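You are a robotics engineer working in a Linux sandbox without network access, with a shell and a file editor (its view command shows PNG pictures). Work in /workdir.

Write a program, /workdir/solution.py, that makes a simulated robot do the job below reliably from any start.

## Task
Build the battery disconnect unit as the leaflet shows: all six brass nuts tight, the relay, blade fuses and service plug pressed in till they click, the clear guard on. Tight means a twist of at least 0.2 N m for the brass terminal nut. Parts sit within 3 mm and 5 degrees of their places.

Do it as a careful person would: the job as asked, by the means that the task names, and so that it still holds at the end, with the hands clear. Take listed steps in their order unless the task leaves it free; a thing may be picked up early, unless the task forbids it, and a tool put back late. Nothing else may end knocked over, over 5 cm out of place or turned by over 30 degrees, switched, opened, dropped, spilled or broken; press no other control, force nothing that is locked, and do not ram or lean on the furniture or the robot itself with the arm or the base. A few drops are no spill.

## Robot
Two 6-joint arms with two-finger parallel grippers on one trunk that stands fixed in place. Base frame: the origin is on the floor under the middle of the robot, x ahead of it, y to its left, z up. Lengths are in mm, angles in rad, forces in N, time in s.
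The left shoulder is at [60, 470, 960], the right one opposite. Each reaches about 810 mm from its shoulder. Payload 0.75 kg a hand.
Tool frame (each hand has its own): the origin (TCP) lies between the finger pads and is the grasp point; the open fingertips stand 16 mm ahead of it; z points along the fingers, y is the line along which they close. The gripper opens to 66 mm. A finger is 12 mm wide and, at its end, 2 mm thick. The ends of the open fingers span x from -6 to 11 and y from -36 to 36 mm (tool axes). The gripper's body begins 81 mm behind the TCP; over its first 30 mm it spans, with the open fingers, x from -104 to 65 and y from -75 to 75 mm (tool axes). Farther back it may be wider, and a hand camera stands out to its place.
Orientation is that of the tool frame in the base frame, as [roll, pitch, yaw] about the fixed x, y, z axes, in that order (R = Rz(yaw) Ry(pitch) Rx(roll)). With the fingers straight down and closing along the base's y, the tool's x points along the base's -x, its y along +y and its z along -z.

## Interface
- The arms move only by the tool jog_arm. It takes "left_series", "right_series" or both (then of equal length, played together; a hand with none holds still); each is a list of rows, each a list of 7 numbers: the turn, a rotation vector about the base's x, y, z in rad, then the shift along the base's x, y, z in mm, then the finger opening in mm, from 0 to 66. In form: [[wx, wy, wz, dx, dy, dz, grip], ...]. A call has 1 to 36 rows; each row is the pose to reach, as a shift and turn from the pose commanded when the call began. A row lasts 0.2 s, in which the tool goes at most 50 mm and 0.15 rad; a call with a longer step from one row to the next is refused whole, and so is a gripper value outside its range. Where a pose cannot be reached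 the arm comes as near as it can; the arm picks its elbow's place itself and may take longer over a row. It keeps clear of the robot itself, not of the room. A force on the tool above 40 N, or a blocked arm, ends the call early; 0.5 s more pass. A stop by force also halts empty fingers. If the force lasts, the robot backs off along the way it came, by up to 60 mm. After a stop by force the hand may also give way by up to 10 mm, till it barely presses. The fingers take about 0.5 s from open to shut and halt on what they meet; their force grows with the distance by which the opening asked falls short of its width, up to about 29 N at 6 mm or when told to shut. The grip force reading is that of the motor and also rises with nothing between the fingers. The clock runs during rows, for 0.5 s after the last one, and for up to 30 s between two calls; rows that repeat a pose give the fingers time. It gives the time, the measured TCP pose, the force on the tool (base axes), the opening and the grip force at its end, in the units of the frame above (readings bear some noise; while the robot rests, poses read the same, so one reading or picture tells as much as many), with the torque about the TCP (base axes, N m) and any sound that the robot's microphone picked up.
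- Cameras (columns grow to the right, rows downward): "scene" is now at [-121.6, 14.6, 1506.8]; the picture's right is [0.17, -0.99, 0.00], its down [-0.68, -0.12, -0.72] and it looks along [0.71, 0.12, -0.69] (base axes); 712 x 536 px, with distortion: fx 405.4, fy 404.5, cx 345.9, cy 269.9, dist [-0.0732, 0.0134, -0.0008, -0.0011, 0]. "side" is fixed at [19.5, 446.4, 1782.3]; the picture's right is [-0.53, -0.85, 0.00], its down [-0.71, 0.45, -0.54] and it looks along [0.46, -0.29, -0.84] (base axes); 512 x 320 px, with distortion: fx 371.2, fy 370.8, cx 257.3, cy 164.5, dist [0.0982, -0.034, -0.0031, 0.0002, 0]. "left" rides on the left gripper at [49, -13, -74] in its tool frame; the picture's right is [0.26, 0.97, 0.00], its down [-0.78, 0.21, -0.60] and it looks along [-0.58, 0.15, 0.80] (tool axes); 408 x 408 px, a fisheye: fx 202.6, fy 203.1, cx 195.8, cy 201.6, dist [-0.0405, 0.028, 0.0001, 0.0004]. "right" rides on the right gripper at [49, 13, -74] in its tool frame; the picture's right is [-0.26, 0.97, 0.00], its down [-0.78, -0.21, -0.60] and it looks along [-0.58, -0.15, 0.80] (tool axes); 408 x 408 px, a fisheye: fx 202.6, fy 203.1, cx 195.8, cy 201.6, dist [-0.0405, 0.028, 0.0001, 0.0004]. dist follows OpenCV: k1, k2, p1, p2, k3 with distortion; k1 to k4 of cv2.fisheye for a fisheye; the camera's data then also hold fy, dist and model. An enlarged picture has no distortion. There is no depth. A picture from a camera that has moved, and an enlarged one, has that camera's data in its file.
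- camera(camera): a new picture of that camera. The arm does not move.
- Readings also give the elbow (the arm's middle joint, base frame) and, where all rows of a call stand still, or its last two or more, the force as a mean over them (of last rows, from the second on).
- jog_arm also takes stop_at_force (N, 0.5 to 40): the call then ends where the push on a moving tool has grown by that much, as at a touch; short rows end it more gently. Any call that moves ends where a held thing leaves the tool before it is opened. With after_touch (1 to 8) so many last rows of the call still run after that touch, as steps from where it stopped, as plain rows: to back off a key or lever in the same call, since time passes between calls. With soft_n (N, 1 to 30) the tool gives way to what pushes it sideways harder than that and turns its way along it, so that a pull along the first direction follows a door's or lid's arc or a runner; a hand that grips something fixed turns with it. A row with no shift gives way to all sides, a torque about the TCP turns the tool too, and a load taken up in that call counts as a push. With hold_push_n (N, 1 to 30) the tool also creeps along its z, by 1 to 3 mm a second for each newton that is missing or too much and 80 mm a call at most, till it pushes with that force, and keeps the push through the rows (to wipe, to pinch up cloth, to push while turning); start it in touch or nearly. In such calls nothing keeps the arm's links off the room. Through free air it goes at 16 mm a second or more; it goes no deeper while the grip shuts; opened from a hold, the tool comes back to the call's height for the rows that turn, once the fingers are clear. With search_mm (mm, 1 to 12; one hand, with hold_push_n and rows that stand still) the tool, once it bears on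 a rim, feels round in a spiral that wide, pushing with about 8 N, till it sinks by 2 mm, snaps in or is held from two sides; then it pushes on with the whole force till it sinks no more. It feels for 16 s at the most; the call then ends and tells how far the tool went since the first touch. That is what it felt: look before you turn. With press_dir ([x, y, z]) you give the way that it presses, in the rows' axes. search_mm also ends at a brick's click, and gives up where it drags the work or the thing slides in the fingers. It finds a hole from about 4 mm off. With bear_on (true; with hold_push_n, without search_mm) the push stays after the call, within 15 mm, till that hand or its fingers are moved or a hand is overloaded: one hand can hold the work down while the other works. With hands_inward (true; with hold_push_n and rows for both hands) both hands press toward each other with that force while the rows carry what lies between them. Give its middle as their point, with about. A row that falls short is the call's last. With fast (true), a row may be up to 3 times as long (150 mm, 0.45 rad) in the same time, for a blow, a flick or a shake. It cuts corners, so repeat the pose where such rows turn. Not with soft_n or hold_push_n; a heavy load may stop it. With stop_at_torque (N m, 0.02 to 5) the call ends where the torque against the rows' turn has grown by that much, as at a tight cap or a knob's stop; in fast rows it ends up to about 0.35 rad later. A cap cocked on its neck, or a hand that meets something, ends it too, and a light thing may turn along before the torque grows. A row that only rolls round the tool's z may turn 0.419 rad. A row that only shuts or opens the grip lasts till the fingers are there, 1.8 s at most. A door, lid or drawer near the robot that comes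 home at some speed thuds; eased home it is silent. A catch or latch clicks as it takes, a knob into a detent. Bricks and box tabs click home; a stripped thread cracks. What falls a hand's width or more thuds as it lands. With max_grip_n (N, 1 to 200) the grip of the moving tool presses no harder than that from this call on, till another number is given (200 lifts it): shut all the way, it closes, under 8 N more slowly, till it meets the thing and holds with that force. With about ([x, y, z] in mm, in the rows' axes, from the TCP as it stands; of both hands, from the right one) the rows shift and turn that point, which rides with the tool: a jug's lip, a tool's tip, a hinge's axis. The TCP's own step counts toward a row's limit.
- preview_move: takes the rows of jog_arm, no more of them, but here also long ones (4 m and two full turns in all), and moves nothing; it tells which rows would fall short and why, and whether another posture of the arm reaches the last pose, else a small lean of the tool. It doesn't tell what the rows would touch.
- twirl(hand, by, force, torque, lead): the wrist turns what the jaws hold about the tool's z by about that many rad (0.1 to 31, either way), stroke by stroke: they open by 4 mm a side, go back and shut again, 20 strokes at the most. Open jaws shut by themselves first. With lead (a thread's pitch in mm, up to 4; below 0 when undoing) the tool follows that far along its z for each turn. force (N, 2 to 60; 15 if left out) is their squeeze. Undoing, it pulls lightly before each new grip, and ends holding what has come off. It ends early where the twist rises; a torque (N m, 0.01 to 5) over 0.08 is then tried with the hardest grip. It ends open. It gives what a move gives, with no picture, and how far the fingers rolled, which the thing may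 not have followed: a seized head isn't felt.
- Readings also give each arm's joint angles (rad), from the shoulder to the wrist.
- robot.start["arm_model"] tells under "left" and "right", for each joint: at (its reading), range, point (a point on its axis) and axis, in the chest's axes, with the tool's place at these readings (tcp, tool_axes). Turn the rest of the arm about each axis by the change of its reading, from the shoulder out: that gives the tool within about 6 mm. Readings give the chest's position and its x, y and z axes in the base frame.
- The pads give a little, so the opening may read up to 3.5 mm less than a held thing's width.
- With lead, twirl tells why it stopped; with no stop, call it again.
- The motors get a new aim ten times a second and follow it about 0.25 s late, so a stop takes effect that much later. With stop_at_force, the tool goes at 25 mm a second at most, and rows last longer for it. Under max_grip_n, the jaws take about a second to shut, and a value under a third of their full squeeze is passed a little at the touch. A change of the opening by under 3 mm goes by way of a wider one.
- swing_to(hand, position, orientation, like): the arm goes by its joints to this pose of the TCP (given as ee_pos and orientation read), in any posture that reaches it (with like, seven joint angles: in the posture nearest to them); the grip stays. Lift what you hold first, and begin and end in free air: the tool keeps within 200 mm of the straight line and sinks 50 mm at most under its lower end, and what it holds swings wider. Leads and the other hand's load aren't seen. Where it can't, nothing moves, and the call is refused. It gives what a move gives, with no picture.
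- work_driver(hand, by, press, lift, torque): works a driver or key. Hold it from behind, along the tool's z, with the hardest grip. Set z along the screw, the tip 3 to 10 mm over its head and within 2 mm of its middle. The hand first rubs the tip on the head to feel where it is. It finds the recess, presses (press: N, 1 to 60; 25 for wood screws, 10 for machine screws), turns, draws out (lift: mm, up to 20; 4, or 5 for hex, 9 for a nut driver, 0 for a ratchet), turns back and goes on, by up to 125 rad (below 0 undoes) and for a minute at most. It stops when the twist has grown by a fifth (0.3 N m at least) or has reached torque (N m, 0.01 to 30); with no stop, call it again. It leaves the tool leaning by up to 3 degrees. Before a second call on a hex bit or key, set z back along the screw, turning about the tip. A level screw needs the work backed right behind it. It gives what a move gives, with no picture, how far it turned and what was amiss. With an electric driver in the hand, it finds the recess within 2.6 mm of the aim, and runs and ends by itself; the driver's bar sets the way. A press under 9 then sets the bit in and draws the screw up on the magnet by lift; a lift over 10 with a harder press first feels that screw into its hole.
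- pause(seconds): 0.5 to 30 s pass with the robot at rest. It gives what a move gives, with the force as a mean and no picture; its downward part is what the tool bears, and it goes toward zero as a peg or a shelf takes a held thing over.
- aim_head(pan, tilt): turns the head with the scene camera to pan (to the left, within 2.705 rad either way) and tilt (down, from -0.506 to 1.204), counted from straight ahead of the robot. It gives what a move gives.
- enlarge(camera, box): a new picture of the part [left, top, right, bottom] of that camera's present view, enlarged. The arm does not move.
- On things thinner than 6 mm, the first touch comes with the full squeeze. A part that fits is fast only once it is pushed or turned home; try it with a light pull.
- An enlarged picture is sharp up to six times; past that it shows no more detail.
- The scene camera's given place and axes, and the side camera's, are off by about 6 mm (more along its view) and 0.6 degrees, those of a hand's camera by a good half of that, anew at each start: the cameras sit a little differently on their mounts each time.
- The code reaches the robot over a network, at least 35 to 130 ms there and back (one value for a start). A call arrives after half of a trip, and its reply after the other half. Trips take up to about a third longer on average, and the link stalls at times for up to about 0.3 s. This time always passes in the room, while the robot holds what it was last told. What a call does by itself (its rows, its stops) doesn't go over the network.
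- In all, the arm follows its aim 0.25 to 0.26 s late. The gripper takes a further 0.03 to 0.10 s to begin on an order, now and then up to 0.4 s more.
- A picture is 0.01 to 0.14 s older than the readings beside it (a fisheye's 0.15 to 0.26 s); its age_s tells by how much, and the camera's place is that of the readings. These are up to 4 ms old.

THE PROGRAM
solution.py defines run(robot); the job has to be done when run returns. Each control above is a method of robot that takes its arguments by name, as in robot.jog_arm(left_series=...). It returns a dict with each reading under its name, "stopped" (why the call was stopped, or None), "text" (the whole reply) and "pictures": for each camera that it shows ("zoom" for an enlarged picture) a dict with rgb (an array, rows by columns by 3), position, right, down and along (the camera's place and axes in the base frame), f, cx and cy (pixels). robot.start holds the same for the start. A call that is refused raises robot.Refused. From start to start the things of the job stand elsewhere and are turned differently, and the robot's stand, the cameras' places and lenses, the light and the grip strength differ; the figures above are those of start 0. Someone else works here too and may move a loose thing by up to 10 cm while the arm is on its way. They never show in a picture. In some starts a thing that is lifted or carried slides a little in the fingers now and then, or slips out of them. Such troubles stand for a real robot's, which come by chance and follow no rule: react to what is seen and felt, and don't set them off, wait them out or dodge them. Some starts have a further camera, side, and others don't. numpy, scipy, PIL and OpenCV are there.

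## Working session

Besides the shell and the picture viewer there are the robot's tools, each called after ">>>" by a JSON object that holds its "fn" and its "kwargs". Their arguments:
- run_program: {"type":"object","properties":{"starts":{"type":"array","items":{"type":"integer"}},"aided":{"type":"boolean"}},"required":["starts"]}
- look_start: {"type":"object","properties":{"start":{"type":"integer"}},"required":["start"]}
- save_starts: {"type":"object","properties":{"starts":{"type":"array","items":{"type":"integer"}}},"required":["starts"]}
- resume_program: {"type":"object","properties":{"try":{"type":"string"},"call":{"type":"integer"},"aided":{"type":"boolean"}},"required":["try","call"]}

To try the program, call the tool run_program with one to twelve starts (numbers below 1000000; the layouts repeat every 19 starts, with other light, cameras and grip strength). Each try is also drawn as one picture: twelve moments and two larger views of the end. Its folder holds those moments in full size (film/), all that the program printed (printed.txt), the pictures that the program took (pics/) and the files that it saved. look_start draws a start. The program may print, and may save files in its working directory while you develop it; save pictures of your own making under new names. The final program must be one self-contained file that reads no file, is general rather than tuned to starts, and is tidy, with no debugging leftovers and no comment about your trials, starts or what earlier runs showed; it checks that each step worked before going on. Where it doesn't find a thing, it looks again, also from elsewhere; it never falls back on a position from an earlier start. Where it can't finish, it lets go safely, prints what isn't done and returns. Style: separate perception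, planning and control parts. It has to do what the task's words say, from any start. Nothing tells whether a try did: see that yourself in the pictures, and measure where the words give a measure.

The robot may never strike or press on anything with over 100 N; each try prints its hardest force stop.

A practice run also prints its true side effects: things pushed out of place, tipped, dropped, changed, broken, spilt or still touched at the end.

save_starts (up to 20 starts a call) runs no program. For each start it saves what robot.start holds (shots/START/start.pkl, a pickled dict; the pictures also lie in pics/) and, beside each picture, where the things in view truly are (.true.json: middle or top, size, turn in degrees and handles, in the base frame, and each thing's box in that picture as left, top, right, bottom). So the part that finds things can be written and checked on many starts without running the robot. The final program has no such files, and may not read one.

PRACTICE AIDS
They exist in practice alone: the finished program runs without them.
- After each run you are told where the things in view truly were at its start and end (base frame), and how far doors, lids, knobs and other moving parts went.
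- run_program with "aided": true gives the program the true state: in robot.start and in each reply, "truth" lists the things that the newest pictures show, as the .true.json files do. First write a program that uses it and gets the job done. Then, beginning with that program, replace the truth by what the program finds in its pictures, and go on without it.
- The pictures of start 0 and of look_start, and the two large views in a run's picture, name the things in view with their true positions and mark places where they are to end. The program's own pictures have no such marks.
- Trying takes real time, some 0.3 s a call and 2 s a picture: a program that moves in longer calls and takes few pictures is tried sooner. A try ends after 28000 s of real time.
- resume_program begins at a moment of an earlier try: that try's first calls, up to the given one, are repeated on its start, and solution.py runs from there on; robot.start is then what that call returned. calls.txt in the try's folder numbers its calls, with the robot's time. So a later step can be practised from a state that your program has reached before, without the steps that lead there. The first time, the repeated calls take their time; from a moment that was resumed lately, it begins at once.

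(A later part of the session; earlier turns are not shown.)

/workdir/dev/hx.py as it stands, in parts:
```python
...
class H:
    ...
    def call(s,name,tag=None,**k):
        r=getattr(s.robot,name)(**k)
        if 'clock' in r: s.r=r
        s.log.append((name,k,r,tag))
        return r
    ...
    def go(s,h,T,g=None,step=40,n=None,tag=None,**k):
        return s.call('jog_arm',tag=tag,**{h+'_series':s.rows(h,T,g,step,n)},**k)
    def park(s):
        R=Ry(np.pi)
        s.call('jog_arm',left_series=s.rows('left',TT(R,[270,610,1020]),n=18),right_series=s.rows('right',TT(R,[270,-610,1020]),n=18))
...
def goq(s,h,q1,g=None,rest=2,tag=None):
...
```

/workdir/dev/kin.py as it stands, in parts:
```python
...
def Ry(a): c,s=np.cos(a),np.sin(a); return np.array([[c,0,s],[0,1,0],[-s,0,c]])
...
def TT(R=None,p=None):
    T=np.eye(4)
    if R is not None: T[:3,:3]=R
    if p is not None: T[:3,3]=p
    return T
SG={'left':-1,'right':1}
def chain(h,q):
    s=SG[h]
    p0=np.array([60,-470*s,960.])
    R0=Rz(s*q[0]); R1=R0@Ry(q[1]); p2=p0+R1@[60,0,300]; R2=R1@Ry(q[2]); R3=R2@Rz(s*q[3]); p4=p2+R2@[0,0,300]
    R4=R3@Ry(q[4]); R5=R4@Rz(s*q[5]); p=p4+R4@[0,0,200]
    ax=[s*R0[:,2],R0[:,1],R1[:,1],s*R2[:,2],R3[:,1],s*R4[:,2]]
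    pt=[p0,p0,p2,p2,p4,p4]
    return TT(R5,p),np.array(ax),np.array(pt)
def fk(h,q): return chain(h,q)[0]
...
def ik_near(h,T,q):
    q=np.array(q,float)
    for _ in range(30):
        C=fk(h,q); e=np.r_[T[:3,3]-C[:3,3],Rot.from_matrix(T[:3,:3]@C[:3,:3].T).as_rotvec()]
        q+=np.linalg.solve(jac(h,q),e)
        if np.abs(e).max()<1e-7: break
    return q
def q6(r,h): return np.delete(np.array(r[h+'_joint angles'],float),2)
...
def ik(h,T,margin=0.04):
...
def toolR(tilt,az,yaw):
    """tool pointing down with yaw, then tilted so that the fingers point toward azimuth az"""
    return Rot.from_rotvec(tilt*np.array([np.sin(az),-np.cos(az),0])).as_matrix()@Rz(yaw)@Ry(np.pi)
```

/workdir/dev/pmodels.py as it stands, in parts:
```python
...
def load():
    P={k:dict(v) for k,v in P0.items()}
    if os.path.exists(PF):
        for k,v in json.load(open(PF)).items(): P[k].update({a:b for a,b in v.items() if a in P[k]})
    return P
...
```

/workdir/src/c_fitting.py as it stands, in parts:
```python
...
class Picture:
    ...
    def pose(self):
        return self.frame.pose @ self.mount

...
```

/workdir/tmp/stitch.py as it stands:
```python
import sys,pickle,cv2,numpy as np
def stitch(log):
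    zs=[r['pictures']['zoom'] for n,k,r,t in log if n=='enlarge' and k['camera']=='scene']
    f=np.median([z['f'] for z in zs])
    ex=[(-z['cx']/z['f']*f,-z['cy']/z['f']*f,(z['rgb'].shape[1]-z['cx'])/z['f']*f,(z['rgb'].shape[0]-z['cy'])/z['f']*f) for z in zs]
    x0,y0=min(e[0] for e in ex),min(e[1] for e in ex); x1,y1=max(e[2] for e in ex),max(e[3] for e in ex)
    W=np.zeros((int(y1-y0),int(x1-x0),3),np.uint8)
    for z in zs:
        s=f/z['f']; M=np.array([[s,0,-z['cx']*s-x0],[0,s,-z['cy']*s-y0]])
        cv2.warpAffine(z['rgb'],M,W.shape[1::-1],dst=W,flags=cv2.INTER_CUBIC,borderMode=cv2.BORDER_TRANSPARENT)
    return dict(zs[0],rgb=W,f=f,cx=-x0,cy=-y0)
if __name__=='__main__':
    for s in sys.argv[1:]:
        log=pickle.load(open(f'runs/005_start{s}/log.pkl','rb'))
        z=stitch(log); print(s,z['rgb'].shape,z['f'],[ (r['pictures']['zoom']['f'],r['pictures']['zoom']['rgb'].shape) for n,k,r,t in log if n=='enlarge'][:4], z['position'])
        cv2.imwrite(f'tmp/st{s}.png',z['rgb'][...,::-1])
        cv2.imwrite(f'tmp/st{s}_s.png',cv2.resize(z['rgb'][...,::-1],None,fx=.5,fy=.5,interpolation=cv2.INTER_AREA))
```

View /workdir/start0/pics/000_scene.png

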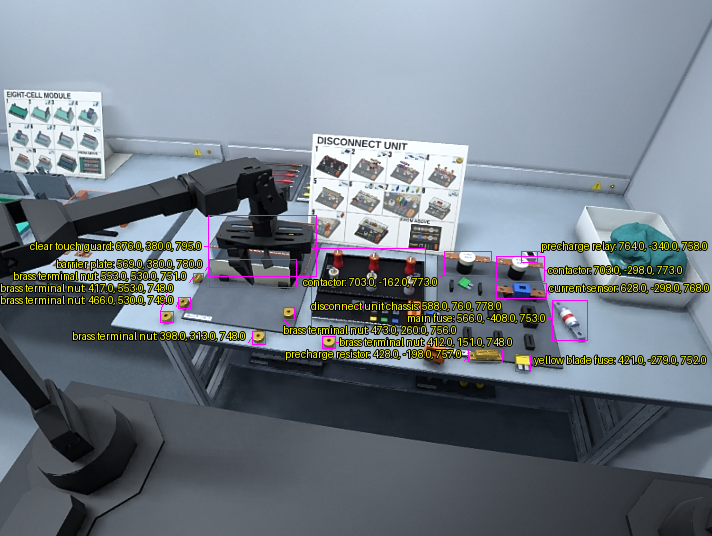

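View /workdir/tmp/st4_s.png

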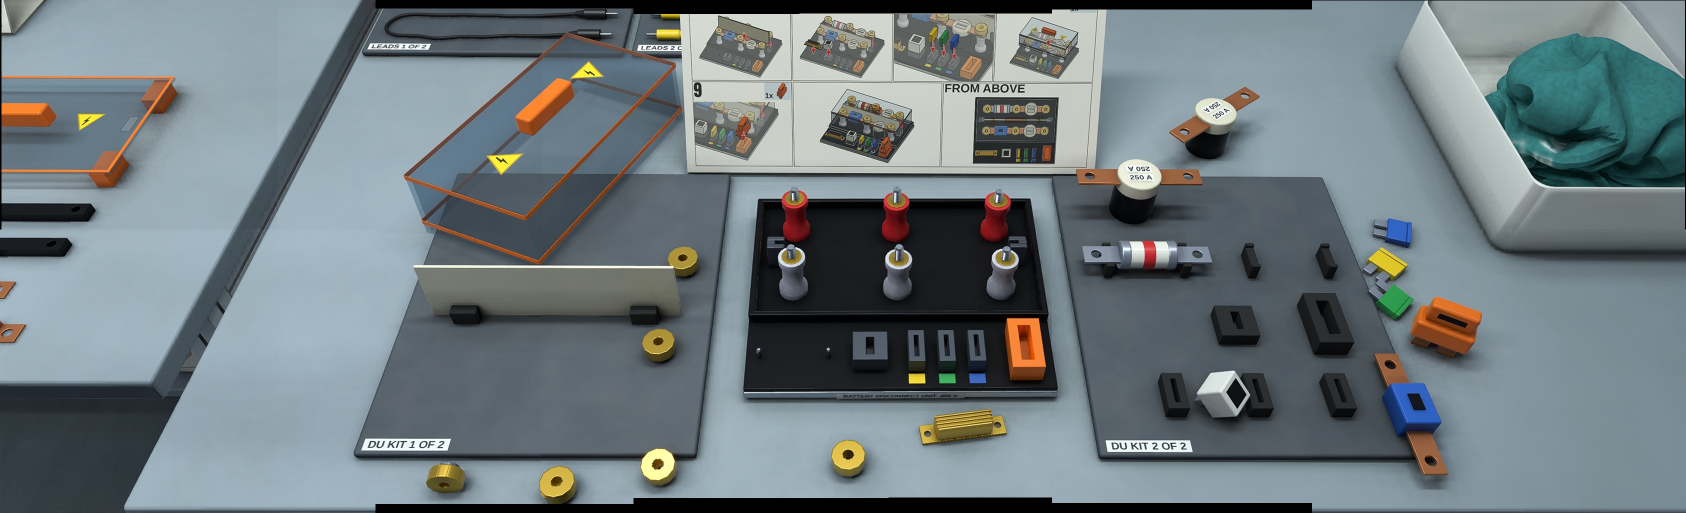

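```bash
cd /workdir; cat tmp/all_truth.txt | head -60; cat tmp/rect.py; cat shots/11/pics/000_scene.true.json | head -c 2500
```

```text
--- 0
   disconnect unit chassis [588.0, 76.0, 778.0] [270.0, 220.0, 75.0] -88.0 0 [740.0, 815.0] 
   contactor [703.0, -162.0, 773.0] [119.0, 42.0, 50.0] -90.0 0 [748.0, 798.0] 
   contactor [703.0, -298.0, 773.0] [119.0, 42.0, 50.0] -90.0 0 [748.0, 798.0] 
   main fuse [566.0, -408.0, 753.0] [119.0, 27.0, 26.0] 20.0 0 [740.0, 766.0] 
   current sensor [628.0, -298.0, 768.0] [119.0, 30.0, 22.0] -90.0 0 [757.0, 779.0] 
   barrier plate [569.0, 380.0, 780.0] [224.0, 3.0, 64.0] -90.0 2 [748.0, 812.0] 
   precharge resistor [428.0, -198.0, 757.0] [72.0, 18.0, 18.0] -83.0 0 [748.0, 766.0] 
   clear touch guard [676.0, 380.0, 795.0] [254.0, 134.0, 94.0] -90.0 0 [748.0, 842.0] 
   brass terminal nut [553.0, 530.0, 751.0] [27.0, 27.0, 16.0] -11.0 33 [735.0, 767.0] 
   brass terminal nut [473.0, 260.0, 756.0] [27.0, 27.0, 16.0] 155.0 0 [748.0, 764.0] 
   brass terminal nut [412.0, 151.0, 748.0] [27.0, 27.0, 16.0] -79.0 0 [740.0, 756.0] 
   brass terminal nut [466.0, 530.0, 749.0] [27.0, 27.0, 16.0] -82.0 9 [739.0, 760.0] 
   brass terminal nut [398.0, 313.0, 748.0] [27.0, 27.0, 16.0] 39.0 0 [740.0, 756.0] 
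   brass terminal nut [417.0, 553.0, 748.0] [27.0, 27.0, 16.0] -175.0 0 [740.0, 756.0] 
   precharge relay [764.0, -340.0, 758.0] [28.0, 28.0, 37.0] -170.0 0 [740.0, 777.0] 
   yellow blade fuse [421.0, -279.0, 752.0] [9.0, 29.0, 34.0] 0.0 86 [746.0, 757.0] 
--- 1
   disconnect unit chassis [553.0, 25.0, 778.0] [270.0, 220.0, 75.0] -90.0 0 [740.0, 815.0] 
   contactor [676.0, -234.0, 773.0] [119.0, 42.0, 50.0] 5.0 0 [748.0, 798.0] 
   contactor [719.0, -348.0, 770.0] [119.0, 42.0, 50.0] -47.0 16 [730.0, 810.0] 
   main fuse [578.0, -212.0, 764.0] [119.0, 27.0, 26.0] -90.0 0 [752.0, 777.0] 
   current sensor [551.0, -433.0, 756.0] [119.0, 30.0, 22.0] -21.0 14 [736.0, 776.0] 
   barrier plate [519.0, 330.0, 780.0] [224.0, 3.0, 64.0] -90.0 2 [748.0, 812.0] 
   precharge resistor [376.0, -33.0, 749.0] [72.0, 18.0, 18.0] -5.0 0 [740.0, 758.0] 
   clear touch guard [626.0, 330.0, 795.0] [254.0, 134.0, 94.0] -90.0 0 [748.0, 842.0] 
   brass terminal nut [388.0, 321.0, 756.0] [27.0, 27.0, 16.0] -89.0 0 [748.0, 764.0] 
   brass terminal nut [407.0, 451.0, 756.0] [27.0, 27.0, 16.0] -44.0 0 [748.0, 764.0] 
   brass terminal nut [404.0, 45.0, 748.0] [27.0, 27.0, 16.0] 108.0 0 [740.0, 756.0] 
   brass terminal nut [469.0, 211.0, 756.0] [27.0, 27.0, 16.0] -11.0 0 [748.0, 764.0] 
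   brass terminal nut [374.0, 124.0, 748.0] [27.0, 27.0, 16.0] 178.0 0 [740.0, 756.0] 
   brass terminal nut [342.0, 177.0, 748.0] [27.0, 27.0, 16.0] -172.0 0 [740.0, 756.0] 
   precharge relay [363.0, -357.0, 758.0] [28.0, 28.0, 37.0] 112.0 0 [740.0, 777.0] 
   yellow blade fuse [521.0, -185.0, 752.0] [9.0, 29.0, 34.0] -170.0 88 [747.0, 757.0] 
--- 2
   disconnect unit chassis [510.0, 15.0, 778.0] [270.0, 220.0, 75.0] -92.0 0 [740.0, 815.0] 
   contactor [603.0, -212.0, 773.0] [119.0, 42.0, 50.0] -90.0 0 [748.0, 798.0] 
   contactor [616.0, -401.0, 773.0] [119.0, 42.0, 50.0] 73.0 0 [748.0, 798.0] 
   main fuse [702.0, -281.0, 753.0] [119.0, 27.0, 26.0] 160.0 0 [740.0, 766.0] 
   current sensor [528.0, -348.0, 768.0] [119.0, 30.0, 22.0] -90.0 0 [757.0, 779.0] 
   barrier plate [469.0, 330.0, 780.0] [224.0, 3.0, 64.0] -90.0 2 [748.0, 812.0] 
   precharge resistor [441.0, -486.0, 749.0] [72.0, 18.0, 18.0] -177.0 0 [740.0, 758.0] 
   clear touch guard [576.0, 330.0, 795.0] [254.0, 134.0, 94.0] -90.0 0 [748.0, 842.0] 
   brass terminal nut [437.0, 485.0, 752.0] [27.0, 27.0, 16.0] 175.0 90 [735.0, 770.0] 
   brass terminal nut [346.0, 329.0, 756.0] [27.0, 27.0, 16.0] -54.0 0 [748.0, 764.0] 
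   brass terminal nut [298.0, 158.0, 748.0] [27.0, 27.0, 16.0] 90.0 0 [740.0, 756.0] 
   brass terminal nut [358.0, 441.0, 756.0] [27.0, 27.0, 16.0] -45.0 0 [748.0, 764.0] 
   brass terminal nut [307.0, 264.0, 748.0] [27.0, 27.0, 16.0] -117.0 0 [740.0, 756.0] 
   brass terminal nut [341.0, 57.0, 748.0] [27.0, 27.0, 16.0] 94.0 0 [740.0, 756.0] 
   precharge relay [345.0, -315.0, 766.0] [28.0, 28.0, 37.0] -125.0 0 [748.0, 785.0] 
   yellow blade fuse [364.0, -411.0, 752.0] [9.0, 29.0, 34.0] -99.0 88 [747.0, 757.0] 
--- 3
   disconnect unit chassis [503.0, -25.0, 778.0] [270.0, 220.0, 75.0] -90.0 0 [740.0, 815.0] 
   contactor [531.0, -545.0, 765.0] [119.0, 42.0, 50.0] 8.0 0 [740.0, 790.0] 
   contactor [619.0, -373.0, 773.0] [119.0, 42.0, 50.0] -65.0 0 [748.0, 798.0] 
   main fuse [561.0, -238.0, 761.0] [119.0, 27.0, 26.0] 20.0 0 [748.0, 774.0] 
   current sensor [497.0, -373.0, 761.0] [119.0, 30.0, 22.0] -70.0 6 [744.0, 778.0] 
   barrier plate [469.0, 280.0, 780.0] [224.0, 3.0, 64.0] -90.0 2 [748.0, 812.0] 
   precharge resistor [303.0, -146.0, 749.0] [72.0, 18.0, 18.0] -61.0 0 [740.0, 758.0] 
   clear touch guard [604.0, 347.0, 794.0] [254.0, 134.0, 94.0] 94.0 3 [740.0, 848.0] 
import sys,pickle,cv2,numpy as np
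sys.path.insert(0,'/workdir/tmp'); sys.path.insert(0,'/workdir/dev')
from stitch import stitch
from kin import *
def load(s):
    log=pickle.load(open(f'/workdir/runs/005_start{s}/log.pkl','rb')); return stitch(log),log
def proj(z,P):
    Q=P-z['position']; d=Q@z['along']; return np.stack([Q@z['right']/d*z['f']+z['cx'],Q@z['down']/d*z['f']+z['cy']],-1)
def rect(z,T,x0,x1,y0,y1,h,s=4,gamma=0.6):
    xs=np.arange(x0,x1,1/s); ys=np.arange(y1,y0,-1/s)
    X,Y=np.meshgrid(xs,ys); P=np.stack([X,Y,np.full_like(X,h)],-1)@T[:3,:3].T+T[:3,3]
    uv=proj(z,P).astype(np.float32)
    im=cv2.remap(z['rgb'],uv[...,0],uv[...,1],cv2.INTER_CUBIC)
    im=(255*(im/255.)**gamma).astype(np.uint8)[...,::-1].copy()
    for x in range(int(np.ceil(x0/10))*10,x1,10):
        cv2.line(im,(int((x-x0)*s),0),(int((x-x0)*s),8),(0,255,255)); 
        if x%20==0: cv2.putText(im,str(x),(int((x-x0)*s)-10,20),0,0.4,(0,255,255))
    for y in range(int(np.ceil(y0/10))*10,y1,10):
        cv2.line(im,(0,int((y1-y)*s)),(8,int((y1-y)*s)),(0,255,255)); 
        if y%20==0: cv2.putText(im,str(y),(10,int((y1-y)*s)+4),0,0.4,(0,255,255))
    return im
if __name__=='__main__':
    z,log=load(4)
    T=TT(Rz(np.radians(-90)),[492,-28,740])
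    cv2.imwrite('tmp/a.png',rect(z,T,-150,150,-125,175,0,s=5))
    z,log=load(10)
    T=TT(Rz(np.radians(176)),[550,98,740])
    cv2.imwrite('tmp/b.png',rect(z,T,-210,150,-125,135,0,s=4))
{"time_s": 0.0, "things": [{"name": "disconnect unit chassis", "centre": [503.0, 125.0, 778.0], "size": [270.0, 220.0, 75.0], "yaw": -90.0, "tilt": 0, "foot_top_z": [740.0, 815.0], "box": [313, 273, 413, 349]}, {"name": "contactor", "centre": [603.0, -112.0, 773.0], "size": [119.0, 42.0, 50.0], "yaw": -90.0, "tilt": 0, "foot_top_z": [748.0, 798.0], "box": [429, 285, 467, 305]}, {"name": "contactor", "centre": [669.0, -314.0, 770.0], "size": [119.0, 42.0, 50.0], "yaw": -171.0, "tilt": 16, "foot_top_z": [729.0, 811.0], "box": [500, 277, 521, 301]}, {"name": "main fuse", "centre": [333.0, -77.0, 761.0], "size": [119.0, 27.0, 26.0], "yaw": 77.0, "tilt": 0, "foot_top_z": [748.0, 774.0], "box": [406, 357, 451, 383]}, {"name": "current sensor", "centre": [339.0, -328.0, 756.0], "size": [119.0, 30.0, 22.0], "yaw": -4.0, "tilt": 23, "foot_top_z": [739.0, 774.0], "box": [518, 367, 536, 412]}, {"name": "barrier plate", "centre": [469.0, 430.0, 780.0], "size": [224.0, 3.0, 64.0], "yaw": -90.0, "tilt": 2, "foot_top_z": [748.0, 812.0], "box": [235, 279, 303, 307]}, {"name": "precharge resistor", "centre": [415.0, -65.0, 757.0], "size": [72.0, 18.0, 18.0], "yaw": 141.0, "tilt": 0, "foot_top_z": [748.0, 766.0], "box": [414, 336, 436, 354]}, {"name": "clear touch guard", "centre": [568.0, 495.0, 795.0], "size": [254.0, 134.0, 94.0], "yaw": -96.0, "tilt": 0, "foot_top_z": [748.0, 842.0], "box": [218, 240, 306, 290]}, {"name": "brass terminal nut", "centre": [371.0, 544.0, 756.0], "size": [27.0, 27.0, 16.0], "yaw": 104.0, "tilt": 0, "foot_top_z": [748.0, 764.0], "box": [218, 309, 228, 319]}, {"name": "brass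 terminal nut", "centre": [564.0, 274.0, 752.0], "size": [27.0, 27.0, 16.0], "yaw": 7.0, "tilt": 90, "foot_top_z": [735.0, 770.0], "box": [323, 282, 328, 291]}, {"name": "brass terminal nut", "centre": [421.0, 561.0, 756.0], "size": [27.0, 27.0, 16.0], "yaw": 162.0, "tilt": 0, "foot_top_z": [748.0, 764.0], "box": [221, 297, 230, 306]}, {"name": "brass terminal nut", "centre": [308.0, 386.0, 752.0], "size": [27.0, 27.0, 16.0], "yaw": 160.0, "tilt": 50, "foot_top_z": [733.0, 770.0], "box": [255, 338, 266, 349]}, {"name": "brass terminal nut", "centre": [358.0, 106.0, 748.0], "size": [27.0, 27.0, 16.0], "yaw": 81.0, "tilt": 0, "foot_top_z": [740.0, 756.0], "box": [356, 344, 366, 355]}, {"name": "brass terminal nut", "centre": [302.0, 213.0, 748.0], "size": [27.0, 27.0, 16.0], "yaw": 152.0, "tilt": 0, "foot_top_z": [740.0, 756.0], "box": [313, 353, 324, 364]}, {"name": "precha
```

```bash
cd /workdir; export OPENBLAS_NUM_THREADS=1; cat > tmp/t6.py <<'E'
import sys,pickle; sys.path[:0]=['/workdir/dev','/workdir/src']
import numpy as np, kin
np.set_printoptions(precision=2,suppress=True,linewidth=200)
out=pickle.load(open('tmp/cal.pkl','rb'))
def grav(h,q):
    T,ax,pt=kin.chain(h,q)
    ms=[(0.8,(pt[1]+pt[2])/2,1),(0.6,(pt[2]*0.4+pt[4]*0.6),2),(0.7,T[:3,3]-110*T[:3,2]-15*T[:3,0],5)]
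    return np.array([sum(ax[i]@np.cross(p-pt[i],[0,0,-9.81*m])/1000 for m,p,j in ms if j>=i) for i in range(6)])
for g in range(4):
    D=out[26*g:26*g+26]; h=D[0][1]; print('==',D[0][0],h)
    E=[];Tq=[];G=[]
    for s,h,r,C,T,M,Ta,Tb in D:
        q=kin.q6(r,h); J=kin.jac(h,q); qc=kin.ik_near(h,C,q)
        tau=J.T@np.r_[np.array(r[h+'_ft_force'])/1000,r[h+'_ft_torque']]
        E.append(qc-q);Tq.append(tau);G.append(grav(h,q))
    E,Tq,G=map(np.array,(E,Tq,G))
    if g==0:
        for e,t,gg in zip(E,Tq,G): print(e*1000,t,gg[[1,2,4]])
    for j in range(6):
        A=np.c_[E[:,j],G[:,j],np.ones(len(E))]; x=np.linalg.lstsq(A,Tq[:,j],rcond=None)[0]
        print(j,x,'res',(Tq[:,j]-A@x).std().round(3),'of',Tq[:,j].std().round(3))
print({k:v for k,v in out[0][2].items() if k!='truth'})
E
python3 tmp/t6.py; python3 - <<'E'
import numpy as np,re
L=open('/workdir/tmp/all_truth.txt').read().split('--- ')[1:]
for b in L:
    l=b.split('\n'); c=[x for x in l if 'chassis' in x][0]; v=[float(x) for x in re.findall(r'-?\d+\.?\d*',c)]
    bar=[float(x) for x in re.findall(r'-?\d+\.?\d*',[x for x in l if 'barrier' in x][0])]
    a=np.radians(v[6]); R=np.array([[np.cos(a),-np.sin(a)],[np.sin(a),np.cos(a)]])
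    S=np.array([[x,y] for y in (0,72) for x in (-95,0,95)])@R.T+v[:2]
    dl=np.hypot(*(S-[60,470]).T); dr=np.hypot(*(S-[60,-470]).T)
    print(l[0],v[:2],v[6],bar[:2],np.minimum(dl,dr).round(),'right arm on right contactors',((dr[1]+dr[2])/2).round(),((dr[4]+dr[5])/2).round(),'fuse',((dr[3]+dr[4])/2).round())
E
```

```text
== 11 left
[  8.08 -16.71  35.76 -11.53 -47.59   3.97] [-0.67  1.53  5.4   0.03  3.61  0.07] [ 6.15  3.06 -0.06]
[  8.94 -16.96  19.39 -19.8  -41.55  18.26] [ 0.05 -2.37 -4.11  0.21 -1.9  -0.12] [6.17 3.11 0.09]
[  9.06 -10.57  16.7  -11.07 -28.17   7.09] [ 1.67  1.17  5.15 -0.65  3.52 -0.06] [6.48 3.11 0.02]
[ 10.62  -8.72  15.57 -23.21 -33.17  14.98] [ 0.93  0.84  5.3  -0.23  4.34  0.01] [6.72 3.19 0.1 ]
[ 10.76  -7.13  12.65 -25.54 -20.44   7.06] [ 0.57  1.87  4.19  0.2   3.02 -0.02] [6.87 3.15 0.04]
[  8.07  -4.8   25.3  -24.7  -20.9   27.16] [-3.31  1.65  5.3   0.5   5.51  0.01] [7.38 3.17 0.05]
[  4.29 -41.11  27.23 -13.99 -28.93  11.39] [ 0.41 -0.41 -5.56  0.02 -3.92 -0.03] [5.79 3.13 0.02]
[  3.14 -30.62   6.21 -11.98 -13.92  13.74] [-0.99  1.45 -3.97  0.32 -2.63 -0.12] [5.48 3.17 0.21]
[  9.06  14.71 -12.93 -24.5    2.42  18.8 ] [-1.16  1.47  5.46 -0.08  3.42  0.02] [6.1  3.25 0.17]
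[  0.93 -30.72   4.68 -11.7   -4.84  18.59] [ 0.51  0.3  -4.93 -0.06 -3.7  -0.08] [6.   3.17 0.14]
[  4.19   9.33  -6.97 -14.47   2.77  16.12] [0.21 1.9  5.88 0.41 3.65 0.02] [6.45 3.17 0.11]
[  7.78 -27.75   4.83 -16.55  -0.7   17.73] [ 0.66  0.21 -4.96 -0.24 -3.24  0.02] [5.09 3.2  0.2 ]
[  1.11   8.21 -16.85   0.87  11.63   5.35] [-0.96  3.02  6.67 -0.3   5.06 -0.05] [7.26 3.29 0.17]
[ -7.18 -33.42  -0.11   8.5    1.13  -6.24] [-0.57 -0.49 -5.88 -0.01 -4.37 -0.05] [6.54 3.17 0.12]
[ -4.97 -27.07   0.61   8.92  -3.75  -4.92] [ 0.53  1.39 -3.72  0.01 -2.03  0.03] [5.59 3.01 0.38]
[ -3.19  13.15 -15.01   9.95  10.94   2.8 ] [ 0.77  3.1   6.59  0.09  5.33 -0.04] [7.33 3.15 0.03]
[ -0.93 -30.29   7.25   7.04  -9.07  -0.59] [-0.42 -0.39 -5.81 -0.22 -3.75  0.  ] [5.64 3.06 0.11]
[  1.78   7.18 -13.68  10.57  11.33  13.42] [-2.45  1.69  3.7  -0.07  4.22 -0.13] [ 7.45  2.88 -0.1 ]
[ -9.67 -35.08   8.68  13.88  -3.51   0.03] [ 0.96 -0.34 -5.49 -0.3  -3.91 -0.06] [5.93 3.12 0.05]
[-6.51  2.03 -4.15 11.68 -5.79  0.92] [-1.62  1.54  5.72  0.11  4.51  0.01] [6.68 3.17 0.07]
[-14.04 -29.66  23.45  70.74 -18.25 -66.28] [-1.74  1.41 -4.08  0.21 -2.84 -0.16] [5.72 3.13 0.15]
[-11.7  -18.36  18.4   32.41  -8.26 -38.18] [-1.04  0.71 -2.67  0.4  -2.47 -0.04] [ 5.28  2.7  -0.12]
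[-11.96 -29.07  27.05  45.05 -13.86 -44.29] [-1.76  1.86 -3.25  0.53 -2.77 -0.11] [ 4.82  2.68 -0.16]
[-12.96 -35.14   8.22  35.99 -28.25 -36.33] [-0.54  3.55  1.47 -0.07  0.03  0.05] [5.07 3.21 0.22]
[-10.94  -4.58  24.71  41.15 -32.53 -37.73] [ 1.24  1.19  5.19 -0.59  3.42 -0.08] [6.6  3.15 0.1 ]
[ -3.44 -21.    41.31  11.32 -44.26   7.91] [-1.43  2.6   6.2   0.23  4.61 -0.06] [ 7.08  2.97 -0.14]
0 [24.32  0.   -0.38] res 1.185 of 1.201
1 [35.84 -0.12  2.45] res 1.149 of 1.27
2 [-20.45   6.45 -19.1 ] res 4.853 of 4.971
3 [ 0.58 -0.01  0.01] res 0.296 of 0.296
4 [-2.55 -6.47  1.1 ] res 3.568 of 3.656
5 [ 0.79  0.63 -0.03] res 0.055 of 0.058
== 11 right
0 [-16.56   0.    -0.34] res 1.426 of 1.431
1 [27.37  0.51 -1.41] res 1.026 of 1.299
2 [ -4.52  15.72 -50.22] res 4.664 of 5.066
3 [5.24 0.59 0.15] res 0.263 of 0.3
4 [  5.53 -11.96   3.41] res 3.513 of 3.678
5 [ 0.55 -0.41 -0.03] res 0.07 of 0.074
== 13 left
0 [6.48 0.   0.12] res 1.364 of 1.367
1 [ 5.52  0.4  -1.84] res 2.552 of 2.582
2 [2.61 0.02 0.01] res 6.092 of 6.096
3 [ 2.2  -0.64 -0.06] res 0.24 of 0.279
4 [-12.03 -12.9    2.53] res 4.481 of 4.703
5 [ 0.42  0.2  -0.04] res 0.05 of 0.054
== 13 right
0 [-3.43  0.   -0.69] res 1.13 of 1.13
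1 [29.25  0.62 -2.08] res 2.188 of 2.382
2 [-38.89   6.41 -19.45] res 5.548 of 5.715
3 [ 0.72 -0.7   0.07] res 0.263 of 0.292
4 [12.41 -0.81  0.69] res 4.188 of 4.198
5 [-0.37 -0.54 -0.02] res 0.043 of 0.045
{'stopped': None, 'text': "clock: 12.4\nleft_ee_pos: [417.3, 145.7, 997.0]\nleft_orientation: [-3.105, -0.042, 0.298]\nleft_ft_force: [-14.0, 14.4, -5.5]\nleft_mean force: [-14.05, 13.51, -5.75]\nleft_ft_torque: [-0.36, -0.2, 0.05]\nleft_gripper_width: 66.0\nleft_finger_force: 0.0\nleft_joint angles: [0.759, 0.452, 0.0, 1.143, -0.056, 1.557, -2.082]\nleft_elbow: [193.4, 344.9, 1203.0]\nright_ee_pos: [267.0, -610.7, 1027.1]\nright_orientation: [3.117, 0.0, 3.14]\nright_ft_force: [-5.7, 4.9, -4.6]\nright_mean force: [-5.54, 5.5, -4.59]\nright_ft_torque: [-0.21, -0.11, -0.03]\nright_gripper_width: 66.2\nright_finger_force: 0.0\nright_joint angles: [-0.613, -0.344, 0.0, 2.033, 0.021, 1.466, -0.614]\nright_elbow: [23.1, -443.6, 1261.1]\nleft joints allow a turn about the tool's z of: [0.873, -5.061]\nchest position: [0.0, -0.1, 960.3]\nchest axes: [[1.0, 0.0, 0.0], [0.0, 1.0, 0.0], [0.0, 0.0, 1.0]]\nhead pan, tilt: [0.0, 0.848]", 'clock': 12.4, 'left_ee_pos': [417.3, 145.7, 997.0], 'left_orientation': [-3.105, -0.042, 0.298], 'left_ft_force': [-14.0, 14.4, -5.5], 'left_mean force': [-14.05, 13.51, -5.75], 'left_ft_torque': [-0.36, -0.2, 0.05], 'left_gripper_width': 66.0, 'left_finger_force': 0.0, 'left_joint angles': [0.759, 0.452, 0.0, 1.143, -0.056, 1.557, -2.082], 'left_elbow': [193.4, 344.9, 1203.0], 'right_ee_pos': [267.0, -610.7, 1027.1], 'right_orientation': [3.117, 0.0, 3.14], 'right_ft_force': [-5.7, 4.9, -4.6], 'right_mean force': [-5.54, 5.5, -4.59], 'right_ft_torque': [-0.21, -0.11, -0.03], 'right_gripper_width': 66.2, 'right_finger_force': 0.0, 'right_joint angles':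 [-0.613, -0.344, 0.0, 2.033, 0.021, 1.466, -0.614], 'right_elbow': [23.1, -443.6, 1261.1], "left joints allow a turn about the tool's z of": [0.873, -5.061], 'chest position': [0.0, -0.1, 960.3], 'chest axes': [[1.0, 0.0, 0.0], [0.0, 1.0, 0.0], [0.0, 0.0, 1.0]], 'head pan, tilt': [0.0, 0.848]}
0 [588.0, 76.0] -88.0 [569.0, 380.0] [604. 659. 697. 666. 716. 755.] right arm on right contactors 728.0 784.0 fuse 845.0
1 [553.0, 25.0] -90.0 [519.0, 330.0] [605. 664. 635. 665. 719. 692.] right arm on right contactors 667.0 722.0 fuse 784.0
2 [510.0, 15.0] -92.0 [469.0, 330.0] [579. 640. 593. 638. 694. 647.] right arm on right contactors 627.0 679.0 fuse 746.0
3 [503.0, -25.0] -90.0 [469.0, 280.0] [597. 628. 565. 652. 681. 623.] right arm on right contactors 596.0 652.0 fuse 713.0
4 [492.0, -28.0] -90.0 [469.0, 280.0] [591. 618. 554. 645. 670. 612.] right arm on right contactors 586.0 641.0 fuse 703.0
5 [553.0, -25.0] -90.0 [519.0, 280.0] [635. 664. 605. 692. 719. 665.] right arm on right contactors 634.0 692.0 fuse 750.0
6 [499.0, 23.0] -94.0 [469.0, 330.0] [568. 627. 588. 629. 682. 639.] right arm on right contactors 624.0 673.0 fuse 743.0
7 [498.0, 76.0] -90.0 [469.0, 380.0] [530. 589. 629. 591. 644. 681.] right arm on right contactors 664.0 714.0 fuse 783.0
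8 [577.0, 18.0] -90.0 [569.0, 330.0] [628. 687. 649. 689. 742. 708.] right arm on right contactors 680.0 736.0 fuse 797.0
9 [559.0, 37.0] -89.0 [519.0, 330.0] [601. 661. 648. 661. 716. 706.] right arm on right contactors 680.0 735.0 fuse 797.0
10 [550.0, 98.0] 176.0 [519.0, 380.0] [697. 615. 538. 734. 657. 586.] right arm on right contactors 724.0 665.0 fuse 726.0
11 [503.0, 125.0] -90.0 [469.0, 430.0] [509. 561. 624. 572. 620. 677.] right arm on right contactors 705.0 752.0 fuse 824.0
12 [503.0, 75.0] -90.0 [469.0, 380.0] [535. 594. 631. 596. 649. 684.] right arm on right contactors 667.0 717.0 fuse 786.0
13 [503.0, -25.0] -90.0 [469.0, 280.0] [597. 628. 565. 652. 681. 623.] right arm on right contactors 596.0 652.0 fuse 713.0
14 [504.0, 71.0] -89.0 [469.0, 380.0] [537. 597. 631. 597. 651. 684.] right arm on right contactors 665.0 716.0 fuse 784.0
15 [503.0, 25.0] -90.0 [469.0, 330.0] [565. 628. 597. 623. 681. 652.] right arm on right contactors 631.0 683.0 fuse 749.0
16 [503.0, 75.0] -90.0 [469.0, 380.0] [535. 594. 631. 596. 649. 684.] right arm on right contactors 667.0 717.0 fuse 786.0
17 [603.0, -25.0] -90.0 [569.0, 280.0] [674. 702. 646. 734. 759. 708.] right arm on right contactors 674.0 733.0 fuse 789.0
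18 [509.0, 77.0] -88.0 [469.0, 380.0] [536. 597. 639. 596. 651. 694.] right arm on right contactors 674.0 726.0 fuse 792.0
```

```bash
cd /workdir
cat > solution.py <<'E'
import sys; sys.path.insert(0,'/workdir/dev')
from hx import *
def run(robot):
    h=H(robot); rng=np.random.default_rng(1); data=[]
    np.set_printoptions(precision=1,suppress=True,linewidth=200)
    h.park()
    for hand in ('left','right'):
        s=SG[hand]
        T=TT(toolR(0.3,0.7*s,np.pi),[430,-200*s,960])
        r=h.call('swing_to',hand=hand,position=[float(v) for v in T[:3,3]],orientation=[float(v) for v in Rot.from_matrix(T[:3,:3]).as_euler('xyz')])
        h.C[hand]=T; print(r['text'][:300])
        def rec(tag):
            q=q6(h.r,hand); data.append((hand,tag,h.r['clock'],ik_near(hand,h.C[hand],q),q,pose(h.r,hand),h.r[hand+'_ft_force'],h.r[hand+'_ft_torque']))
        rec('swing')
        for k in range(14):
            while True:
                T=TT(toolR(rng.uniform(0,0.8),0.7*s+rng.uniform(-.6,.6),rng.uniform(-3,3)),[rng.uniform(350,520),-s*rng.uniform(-30,300),rng.uniform(900,940)])
                q=ik(hand,T,0.15)
                if q is not None and q[4]>0.35 and abs(q[3])<1.5: break
            h.goq(hand,q,rest=0); rec('big')
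            for i in range(10):
                q=q+rng.normal(size=6)*rng.choice([0.004,0.012])*(rng.random(6)<0.6)
                if i==9: h.go(hand,h.C[hand],n=1); rec('still')
                else: h.go(hand,fk(hand,q),n=1); rec('small')
        h.goq(hand,ik(hand,TT(Ry(np.pi),[270,-610*s,1020])))
    pickle.dump(data,open('data.pkl','wb'))
    print(robot.preview_move(left_series=[[0,0,0,900,0,0,66]]))
E
```

```text
(no output)
```

>>> {"fn": "run_program", "kwargs": {"starts": [11,13]}}

```text
start 11: the program ran to its end; ended at 366 s after 327 calls; force stops 0; side effects: none; picture: runs/008_start11/film.png
truly, at the start (base frame, mm): disconnect unit chassis middle [503.0, 125.0, 778.0], turned -90.0 degrees; contactor middle [603.0, -112.0, 773.0], turned -90.0 degrees; contactor middle [669.0, -314.0, 770.0], turned -171.0 degrees; main fuse middle [333.0, -77.0, 761.0], turned 77.0 degrees; current sensor middle [339.0, -328.0, 756.0], turned -4.0 degrees; barrier plate middle [469.0, 430.0, 780.0], turned -90.0 degrees; precharge resistor middle [415.0, -65.0, 757.0], turned 141.0 degrees; clear touch guard middle [568.0, 495.0, 795.0], turned -96.0 degrees; brass terminal nut middle [371.0, 544.0, 756.0], turned 104.0 degrees; brass terminal nut middle [564.0, 274.0, 752.0], turned 7.0 degrees; brass terminal nut middle [421.0, 561.0, 756.0], turned 162.0 degrees; brass terminal nut middle [308.0, 386.0, 752.0], turned 160.0 degrees; brass terminal nut middle [358.0, 106.0, 748.0], turned 81.0 degrees; brass terminal nut middle [302.0, 213.0, 748.0], turned 152.0 degrees; precharge relay middle [308.0, 26.0, 758.0], turned 26.0 degrees; yellow blade fuse middle [461.0, -375.0, 755.0], turned -20.0 degrees
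truly, at the end (base frame, mm): disconnect unit chassis middle [503.0, 125.0, 778.0], turned -90.0 degrees; contactor middle [603.0, -112.0, 773.0], turned -90.0 degrees; contactor middle [669.0, -314.0, 770.0], turned -171.0 degrees; main fuse middle [333.0, -77.0, 761.0], turned 77.0 degrees; current sensor middle [339.0, -328.0, 756.0], turned -4.0 degrees; barrier plate middle [469.0, 430.0, 780.0], turned -90.0 degrees; precharge resistor middle [415.0, -65.0, 757.0], turned 141.0 degrees; clear touch guard middle [568.0, 495.0, 795.0], turned -96.0 degrees; brass terminal nut middle [371.0, 544.0, 756.0], turned 104.0 degrees; brass terminal nut middle [564.0, 274.0, 752.0], turned 7.0 degrees; brass terminal nut middle [421.0, 561.0, 756.0], turned 162.0 degrees; brass terminal nut middle [308.0, 386.0, 752.0], turned 160.0 degrees; brass terminal nut middle [358.0, 106.0, 748.0], turned 81.0 degrees; brass terminal nut middle [302.0, 213.0, 748.0], turned 152.0 degrees; precharge relay middle [308.0, 26.0, 758.0], turned 26.0 degrees; yellow blade fuse middle [461.0, -375.0, 755.0], turned -20.0 degrees
clock: 6.4
left_ee_pos: [427.0, 203.9, 954.5]
left_orientation: [2.956, -0.213, 0.031]
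left_ft_force: [-11.2, 8.1, -0.7]
left_ft_torque: [0.19, 0.3, 0.02]
left_gripper_width: 66.0
left_finger_force: 0.0
left_joint angles: [0.618, 0.187, 0.0, 1.716, 0.026, 0.958, -2.525]
left_elbow: [152.7, 402.3, 12
clock: 182.2
left_ee_pos: [271.7, 610.2, 1012.5]
left_orientation: [-3.136, -0.023, 3.138]
left_ft_force: [9.6, 5.5, 0.8]
left_ft_torque: [0.16, -0.1, 0.02]
left_gripper_width: 66.0
left_finger_force: 0.1
left_joint angles: [-0.579, -0.318, 0.0, 2.061, -0.009, 1.421, -0.581]
left_elbow: [29.1, 450.2
{'stopped': None, 'text': 'left hand would fall short: row 1 (row 1: the arm is stretched; short by 580.0 mm and 0.0 rad; no clear posture reaches the last pose from here)', 'left hand would fall short': 'row 1 (row 1: the arm is stretched; short by 580.0 mm and 0.0 rad; no clear posture reaches the last pose from here)', 'pictures': {}}

start 13: the program ran to its end; ended at 361 s after 327 calls; force stops 0; side effects: none; picture: runs/008_start13/film.png
truly, at the start (base frame, mm): disconnect unit chassis middle [503.0, -25.0, 778.0], turned -90.0 degrees; contactor middle [603.0, -262.0, 773.0], turned -90.0 degrees; contactor middle [539.0, -404.0, 773.0], turned 43.0 degrees; main fuse middle [700.0, -295.0, 753.0], turned -2.0 degrees; current sensor middle [331.0, -408.0, 759.0], turned -90.0 degrees; barrier plate middle [469.0, 280.0, 780.0], turned -90.0 degrees; precharge resistor middle [476.0, -287.0, 757.0], turned 115.0 degrees; clear touch guard middle [576.0, 280.0, 795.0], turned -90.0 degrees; brass terminal nut middle [339.0, 96.0, 748.0], turned -48.0 degrees; brass terminal nut middle [293.0, 212.0, 748.0], turned -55.0 degrees; brass terminal nut middle [350.0, 288.0, 756.0], turned -149.0 degrees; brass terminal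 nut middle [415.0, 186.0, 756.0], turned 174.0 degrees; brass terminal nut middle [317.0, -26.0, 748.0], turned 122.0 degrees; brass terminal nut middle [416.0, 412.0, 756.0], turned -22.0 degrees; precharge relay middle [435.0, -487.0, 758.0], turned -141.0 degrees; yellow blade fuse middle [367.0, -135.0, 744.0], turned 158.0 degrees
truly, at the end (base frame, mm): disconnect unit chassis middle [503.0, -25.0, 778.0], turned -90.0 degrees; contactor middle [603.0, -262.0, 773.0], turned -90.0 degrees; contactor middle [539.0, -404.0, 773.0], turned 43.0 degrees; main fuse middle [700.0, -295.0, 753.0], turned -2.0 degrees; current sensor middle [331.0, -408.0, 759.0], turned -90.0 degrees; barrier plate middle [469.0, 280.0, 780.0], turned -90.0 degrees; precharge resistor middle [476.0, -287.0, 757.0], turned 115.0 degrees; clear touch guard middle [576.0, 280.0, 795.0], turned -90.0 degrees; brass terminal nut middle [339.0, 96.0, 748.0], turned -48.0 degrees; brass terminal nut middle [293.0, 212.0, 748.0], turned -55.0 degrees; brass terminal nut middle [350.0, 288.0, 756.0], turned -149.0 degrees; brass terminal nut middle [415.0, 186.0, 756.0], turned 174.0 degrees; brass terminal nut middle [317.0, -26.0, 748.0], turned 122.0 degrees; brass terminal nut middle [416.0, 412.0, 756.0], turned -22.0 degrees; precharge relay middle [435.0, -487.0, 758.0], turned -141.0 degrees; yellow blade fuse middle [367.0, -135.0, 744.0], turned 158.0 degrees
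clock: 6.4
left_ee_pos: [426.7, 204.6, 953.5]
left_orientation: [2.958, -0.209, 0.028]
left_ft_force: [-11.1, 8.3, -2.0]
left_ft_torque: [0.28, 0.29, 0.01]
left_gripper_width: 65.8
left_finger_force: 0.0
left_joint angles: [0.616, 0.188, 0.0, 1.716, 0.028, 0.962, -2.531]
left_elbow: [153.3, 403.0, 1
clock: 180.4
left_ee_pos: [271.9, 609.3, 1014.2]
left_orientation: [-3.135, -0.016, -3.141]
left_ft_force: [9.4, 4.4, 1.7]
left_ft_torque: [0.28, -0.25, 0.0]
left_gripper_width: 65.8
left_finger_force: 0.1
left_joint angles: [-0.579, -0.323, 0.0, 2.061, -0.002, 1.422, -0.581]
left_elbow: [27.6, 446.
{'stopped': None, 'text': 'left hand would fall short: row 1 (row 1: the arm is stretched; short by 580.0 mm and 0.0 rad; no clear posture reaches the last pose from here)', 'left hand would fall short': 'row 1 (row 1: the arm is stretched; short by 580.0 mm and 0.0 rad; no clear posture reaches the last pose from here)', 'pictures': {}}
```

```bash
cd /workdir; export OPENBLAS_NUM_THREADS=1; cat > tmp/t7.py <<'E'
import sys,pickle; sys.path[:0]=['/workdir/dev','/workdir/src']
import numpy as np, kin, cv2
np.set_printoptions(precision=1,suppress=True,linewidth=200)
W=330;ims=[]
for s in (11,13):
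    D=pickle.load(open(f'runs/008_start{s}/data.pkl','rb'))
    for hand in ('left','right'):
        d=[x for x in D if x[0]==hand]
        qc=np.array([x[3] for x in d]); q=np.array([x[4] for x in d]); tag=np.array([x[1] for x in d])
        if s==11 and hand=='left':
            for k in range(1,34): print(tag[k].ljust(6),'dqc',(1000*(qc[k]-qc[k-1])).round(),'dq',(1000*(q[k]-q[k-1])).round(),'err',1000*(qc[k]-q[k]))
        row=[]
        for j in range(6):
            im=np.full((W*2//3,W*2//3,3),255,np.uint8); c=W//3
            cv2.line(im,(c,0),(c,W),(200,200,200)); cv2.line(im,(0,c),(W,c),(200,200,200)); cv2.rectangle(im,(0,0),(2*c-1,2*c-1),(0,0,0))
            for k in range(1,len(d)):
                x=np.clip((qc[k,j]-q[k-1,j])*1000,-50,50); y=(qc[k,j]-q[k,j])*1000
                cv2.circle(im,(int(c+x*2.1),int(c-y*2.6)),2,{'big':(0,0,255),'small':(0,0,0),'still':(0,160,0)}[tag[k]],-1)
            row.append(im)
        ims.append(np.hstack(row))
cv2.imwrite('tmp/a.png',np.vstack(ims))
E
python3 tmp/t7.py
```

```text
big    dqc [ 181.  518. -666. -302.  128. 1290.] dq [ 180.  515. -651. -295.  112. 1270.] err [  3.    0.3 -29.6  -3.8  15.   10. ]
small  dqc [-0.  7.  4.  4.  0.  7.] dq [  1.  15. -16.  -3.  14.  12.] err [ 2.  -7.7 -9.2  2.7  1.3  4.6]
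small  dqc [  0.   0.  -1.   5.   0. -11.] dq [ 0.  2. -2. 10.  0. -7.] err [ 2.  -9.7 -8.3 -2.1  1.3  0.7]
small  dqc [ 25. -13.   0.   0.   8.   8.] dq [27.  0. -2. -5.  5.  6.] err [  0.4 -23.   -6.3   2.9   4.1   2.7]
small  dqc [ 0.  0.  1. -0. -6.  7.] dq [0. 0. 0. 5. 4. 5.] err [  0.4 -23.   -5.2  -2.1  -6.    4.8]
small  dqc [  0.  -0.  -0. -15.   0.  -0.] dq [  0.   0.  -1. -14.  -2.   2.] err [  0.4 -23.   -4.4  -3.1  -4.    2.8]
small  dqc [-20.   0.  -0.   0.   0.   0.] dq [-16.   0.   1.  -3.   0.   1.] err [ -3.4 -23.   -5.4  -0.1  -4.    1.8]
small  dqc [ 3.  1. -0. -5.  4.  3.] dq [ 0.  0.  0.  0. -4.  0.] err [ -0.3 -22.3  -5.4  -4.8   3.5   4.5]
small  dqc [ 0.  4.  0.  0.  0. -6.] dq [ 0.  0.  4. -5. -1.  2.] err [ -0.3 -18.   -9.4   0.2   4.5  -3.2]
small  dqc [ -0.   0. -18.  21.  -1.   0.] dq [ 0.  0. -9. 17.  0.  0.] err [ -0.3 -18.  -18.6   4.2   3.2  -3.2]
still  dqc [ 0.  0.  0. -0. -0.  0.] dq [ 0.  0. -2.  3.  0. -2.] err [ -0.3 -18.  -16.6   1.2   3.2  -1.2]
big    dqc [-195. -420.  712.  -49. -352. 3691.] dq [-192. -393.  692.  -47. -344. 3686.] err [ -3.  -45.5   3.7  -0.6  -5.2   3.3]
small  dqc [-1.  0.  0.  0. -4.  6.] dq [-2. -1.  3. -1. -9. 11.] err [ -2.2 -44.5   0.7   0.4  -0.6  -1.8]
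small  dqc [-5.  0. -2. -0.  0.  0.] dq [ -7.   0.   0.   7.   0. -11.] err [  0.1 -44.5  -1.7  -6.6  -0.6   9.2]
small  dqc [-3.  0.  3.  8.  8. 24.] dq [-2. -2.  0.  3.  7. 27.] err [ -0.7 -42.5   1.1  -1.2   0.4   5.8]
small  dqc [ 0. 10. -7. -0.  8.  0.] dq [ 0.  0.  0. -3.  4. 10.] err [ -0.7 -32.5  -5.8   1.8   4.1  -4.2]
small  dqc [-5. -3.  0. -6.  1. -2.] dq [-3.  0.  0.  0.  1. -3.] err [ -2.3 -35.7  -5.5  -4.4   3.7  -3. ]
small  dqc [ 0. -4.  7. -0. -4.  0.] dq [-2.  0.  0.  0.  0.  0.] err [ -0.3 -39.9   1.9  -4.4  -0.5  -3. ]
small  dqc [  0.  -8.  -3.  -7.   0. -14.] dq [  0.  -4.   4. -11.  -1.  -9.] err [ -0.3 -43.7  -5.   -0.2   0.5  -8. ]
small  dqc [-0. -0. -0.  0.  0. -0.] dq [ 0. -1.  0.  0.  0.  0.] err [ -0.3 -42.7  -5.   -0.2   0.5  -8. ]
small  dqc [  3. -17.  -0.   0.   0.   1.] dq [  2. -14.   0.   0.   0.  -5.] err [  0.8 -45.6  -5.   -0.2   0.5  -1.9]
still  dqc [ 0.  0.  0. -0. -0.  0.] dq [ 0. -2.  0.  0.  0.  0.] err [  0.8 -43.6  -5.   -0.2   0.5  -1.9]
big    dqc [ -286.   134.   -58.  1071.    39. -5062.] dq [ -281.    96.   -55.  1063.    36. -5058.] err [-4.7 -5.4 -7.6  7.8  3.8 -6.4]
small  dqc [ 0. -0.  4. -4. -0.  0.] dq [ 0.  0.  0.  3.  0. -7.] err [-4.5 -5.6 -4.   1.2  3.8  0.6]
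small  dqc [ 8. 10. -5.  0.  0.  0.] dq [ 2. 12. -6. -6.  5.  1.] err [ 1.  -7.4 -3.4  7.2 -1.2 -0.4]
small  dqc [ 4.  1.  3. -0.  1.  0.] dq [ 5.  0.  1.  1. -3.  0.] err [-0.  -6.8 -1.2  6.2  2.8 -0.4]
small  dqc [ 0. -0. -3. 17.  0.  4.] dq [ 0.  2. -1.  9.  2.  4.] err [-0.  -8.8 -3.7 14.4  0.8 -0.5]
small  dqc [-0. -6. -0. -7.  0. -0.] dq [0. 0. 0. 0. 3. 3.] err [ -0.5 -14.4  -3.9   7.8  -2.2  -3.8]
small  dqc [-2. -0.  5.  0.  2. -5.] dq [ 0.  0.  0. -2. -2. -1.] err [ -2.6 -14.4   0.7   9.8   1.7  -8.2]
small  dqc [-4.  2. -5. -2.  0.  2.] dq [-4.  0.  0.  0. -1. -2.] err [ -3.  -12.   -4.6   7.9   2.7  -3.7]
small  dqc [ 0. 10. -4. 10. -0.  7.] dq [ 0.  3.  0.  9.  0. -2.] err [-3.  -4.6 -8.6  8.8  2.7  5.1]
small  dqc [ 0. -0. -5. -0.  0.  0.] dq [ 0.  2. -7.  3.  1.  2.] err [-3.  -6.6 -6.5  5.8  1.7  3.1]
still  dqc [ 0.  0. -0.  0. -0. -0.] dq [0. 2. 0. 2. 0. 0.] err [-3.  -8.6 -6.5  3.8  1.7  3.1]
```

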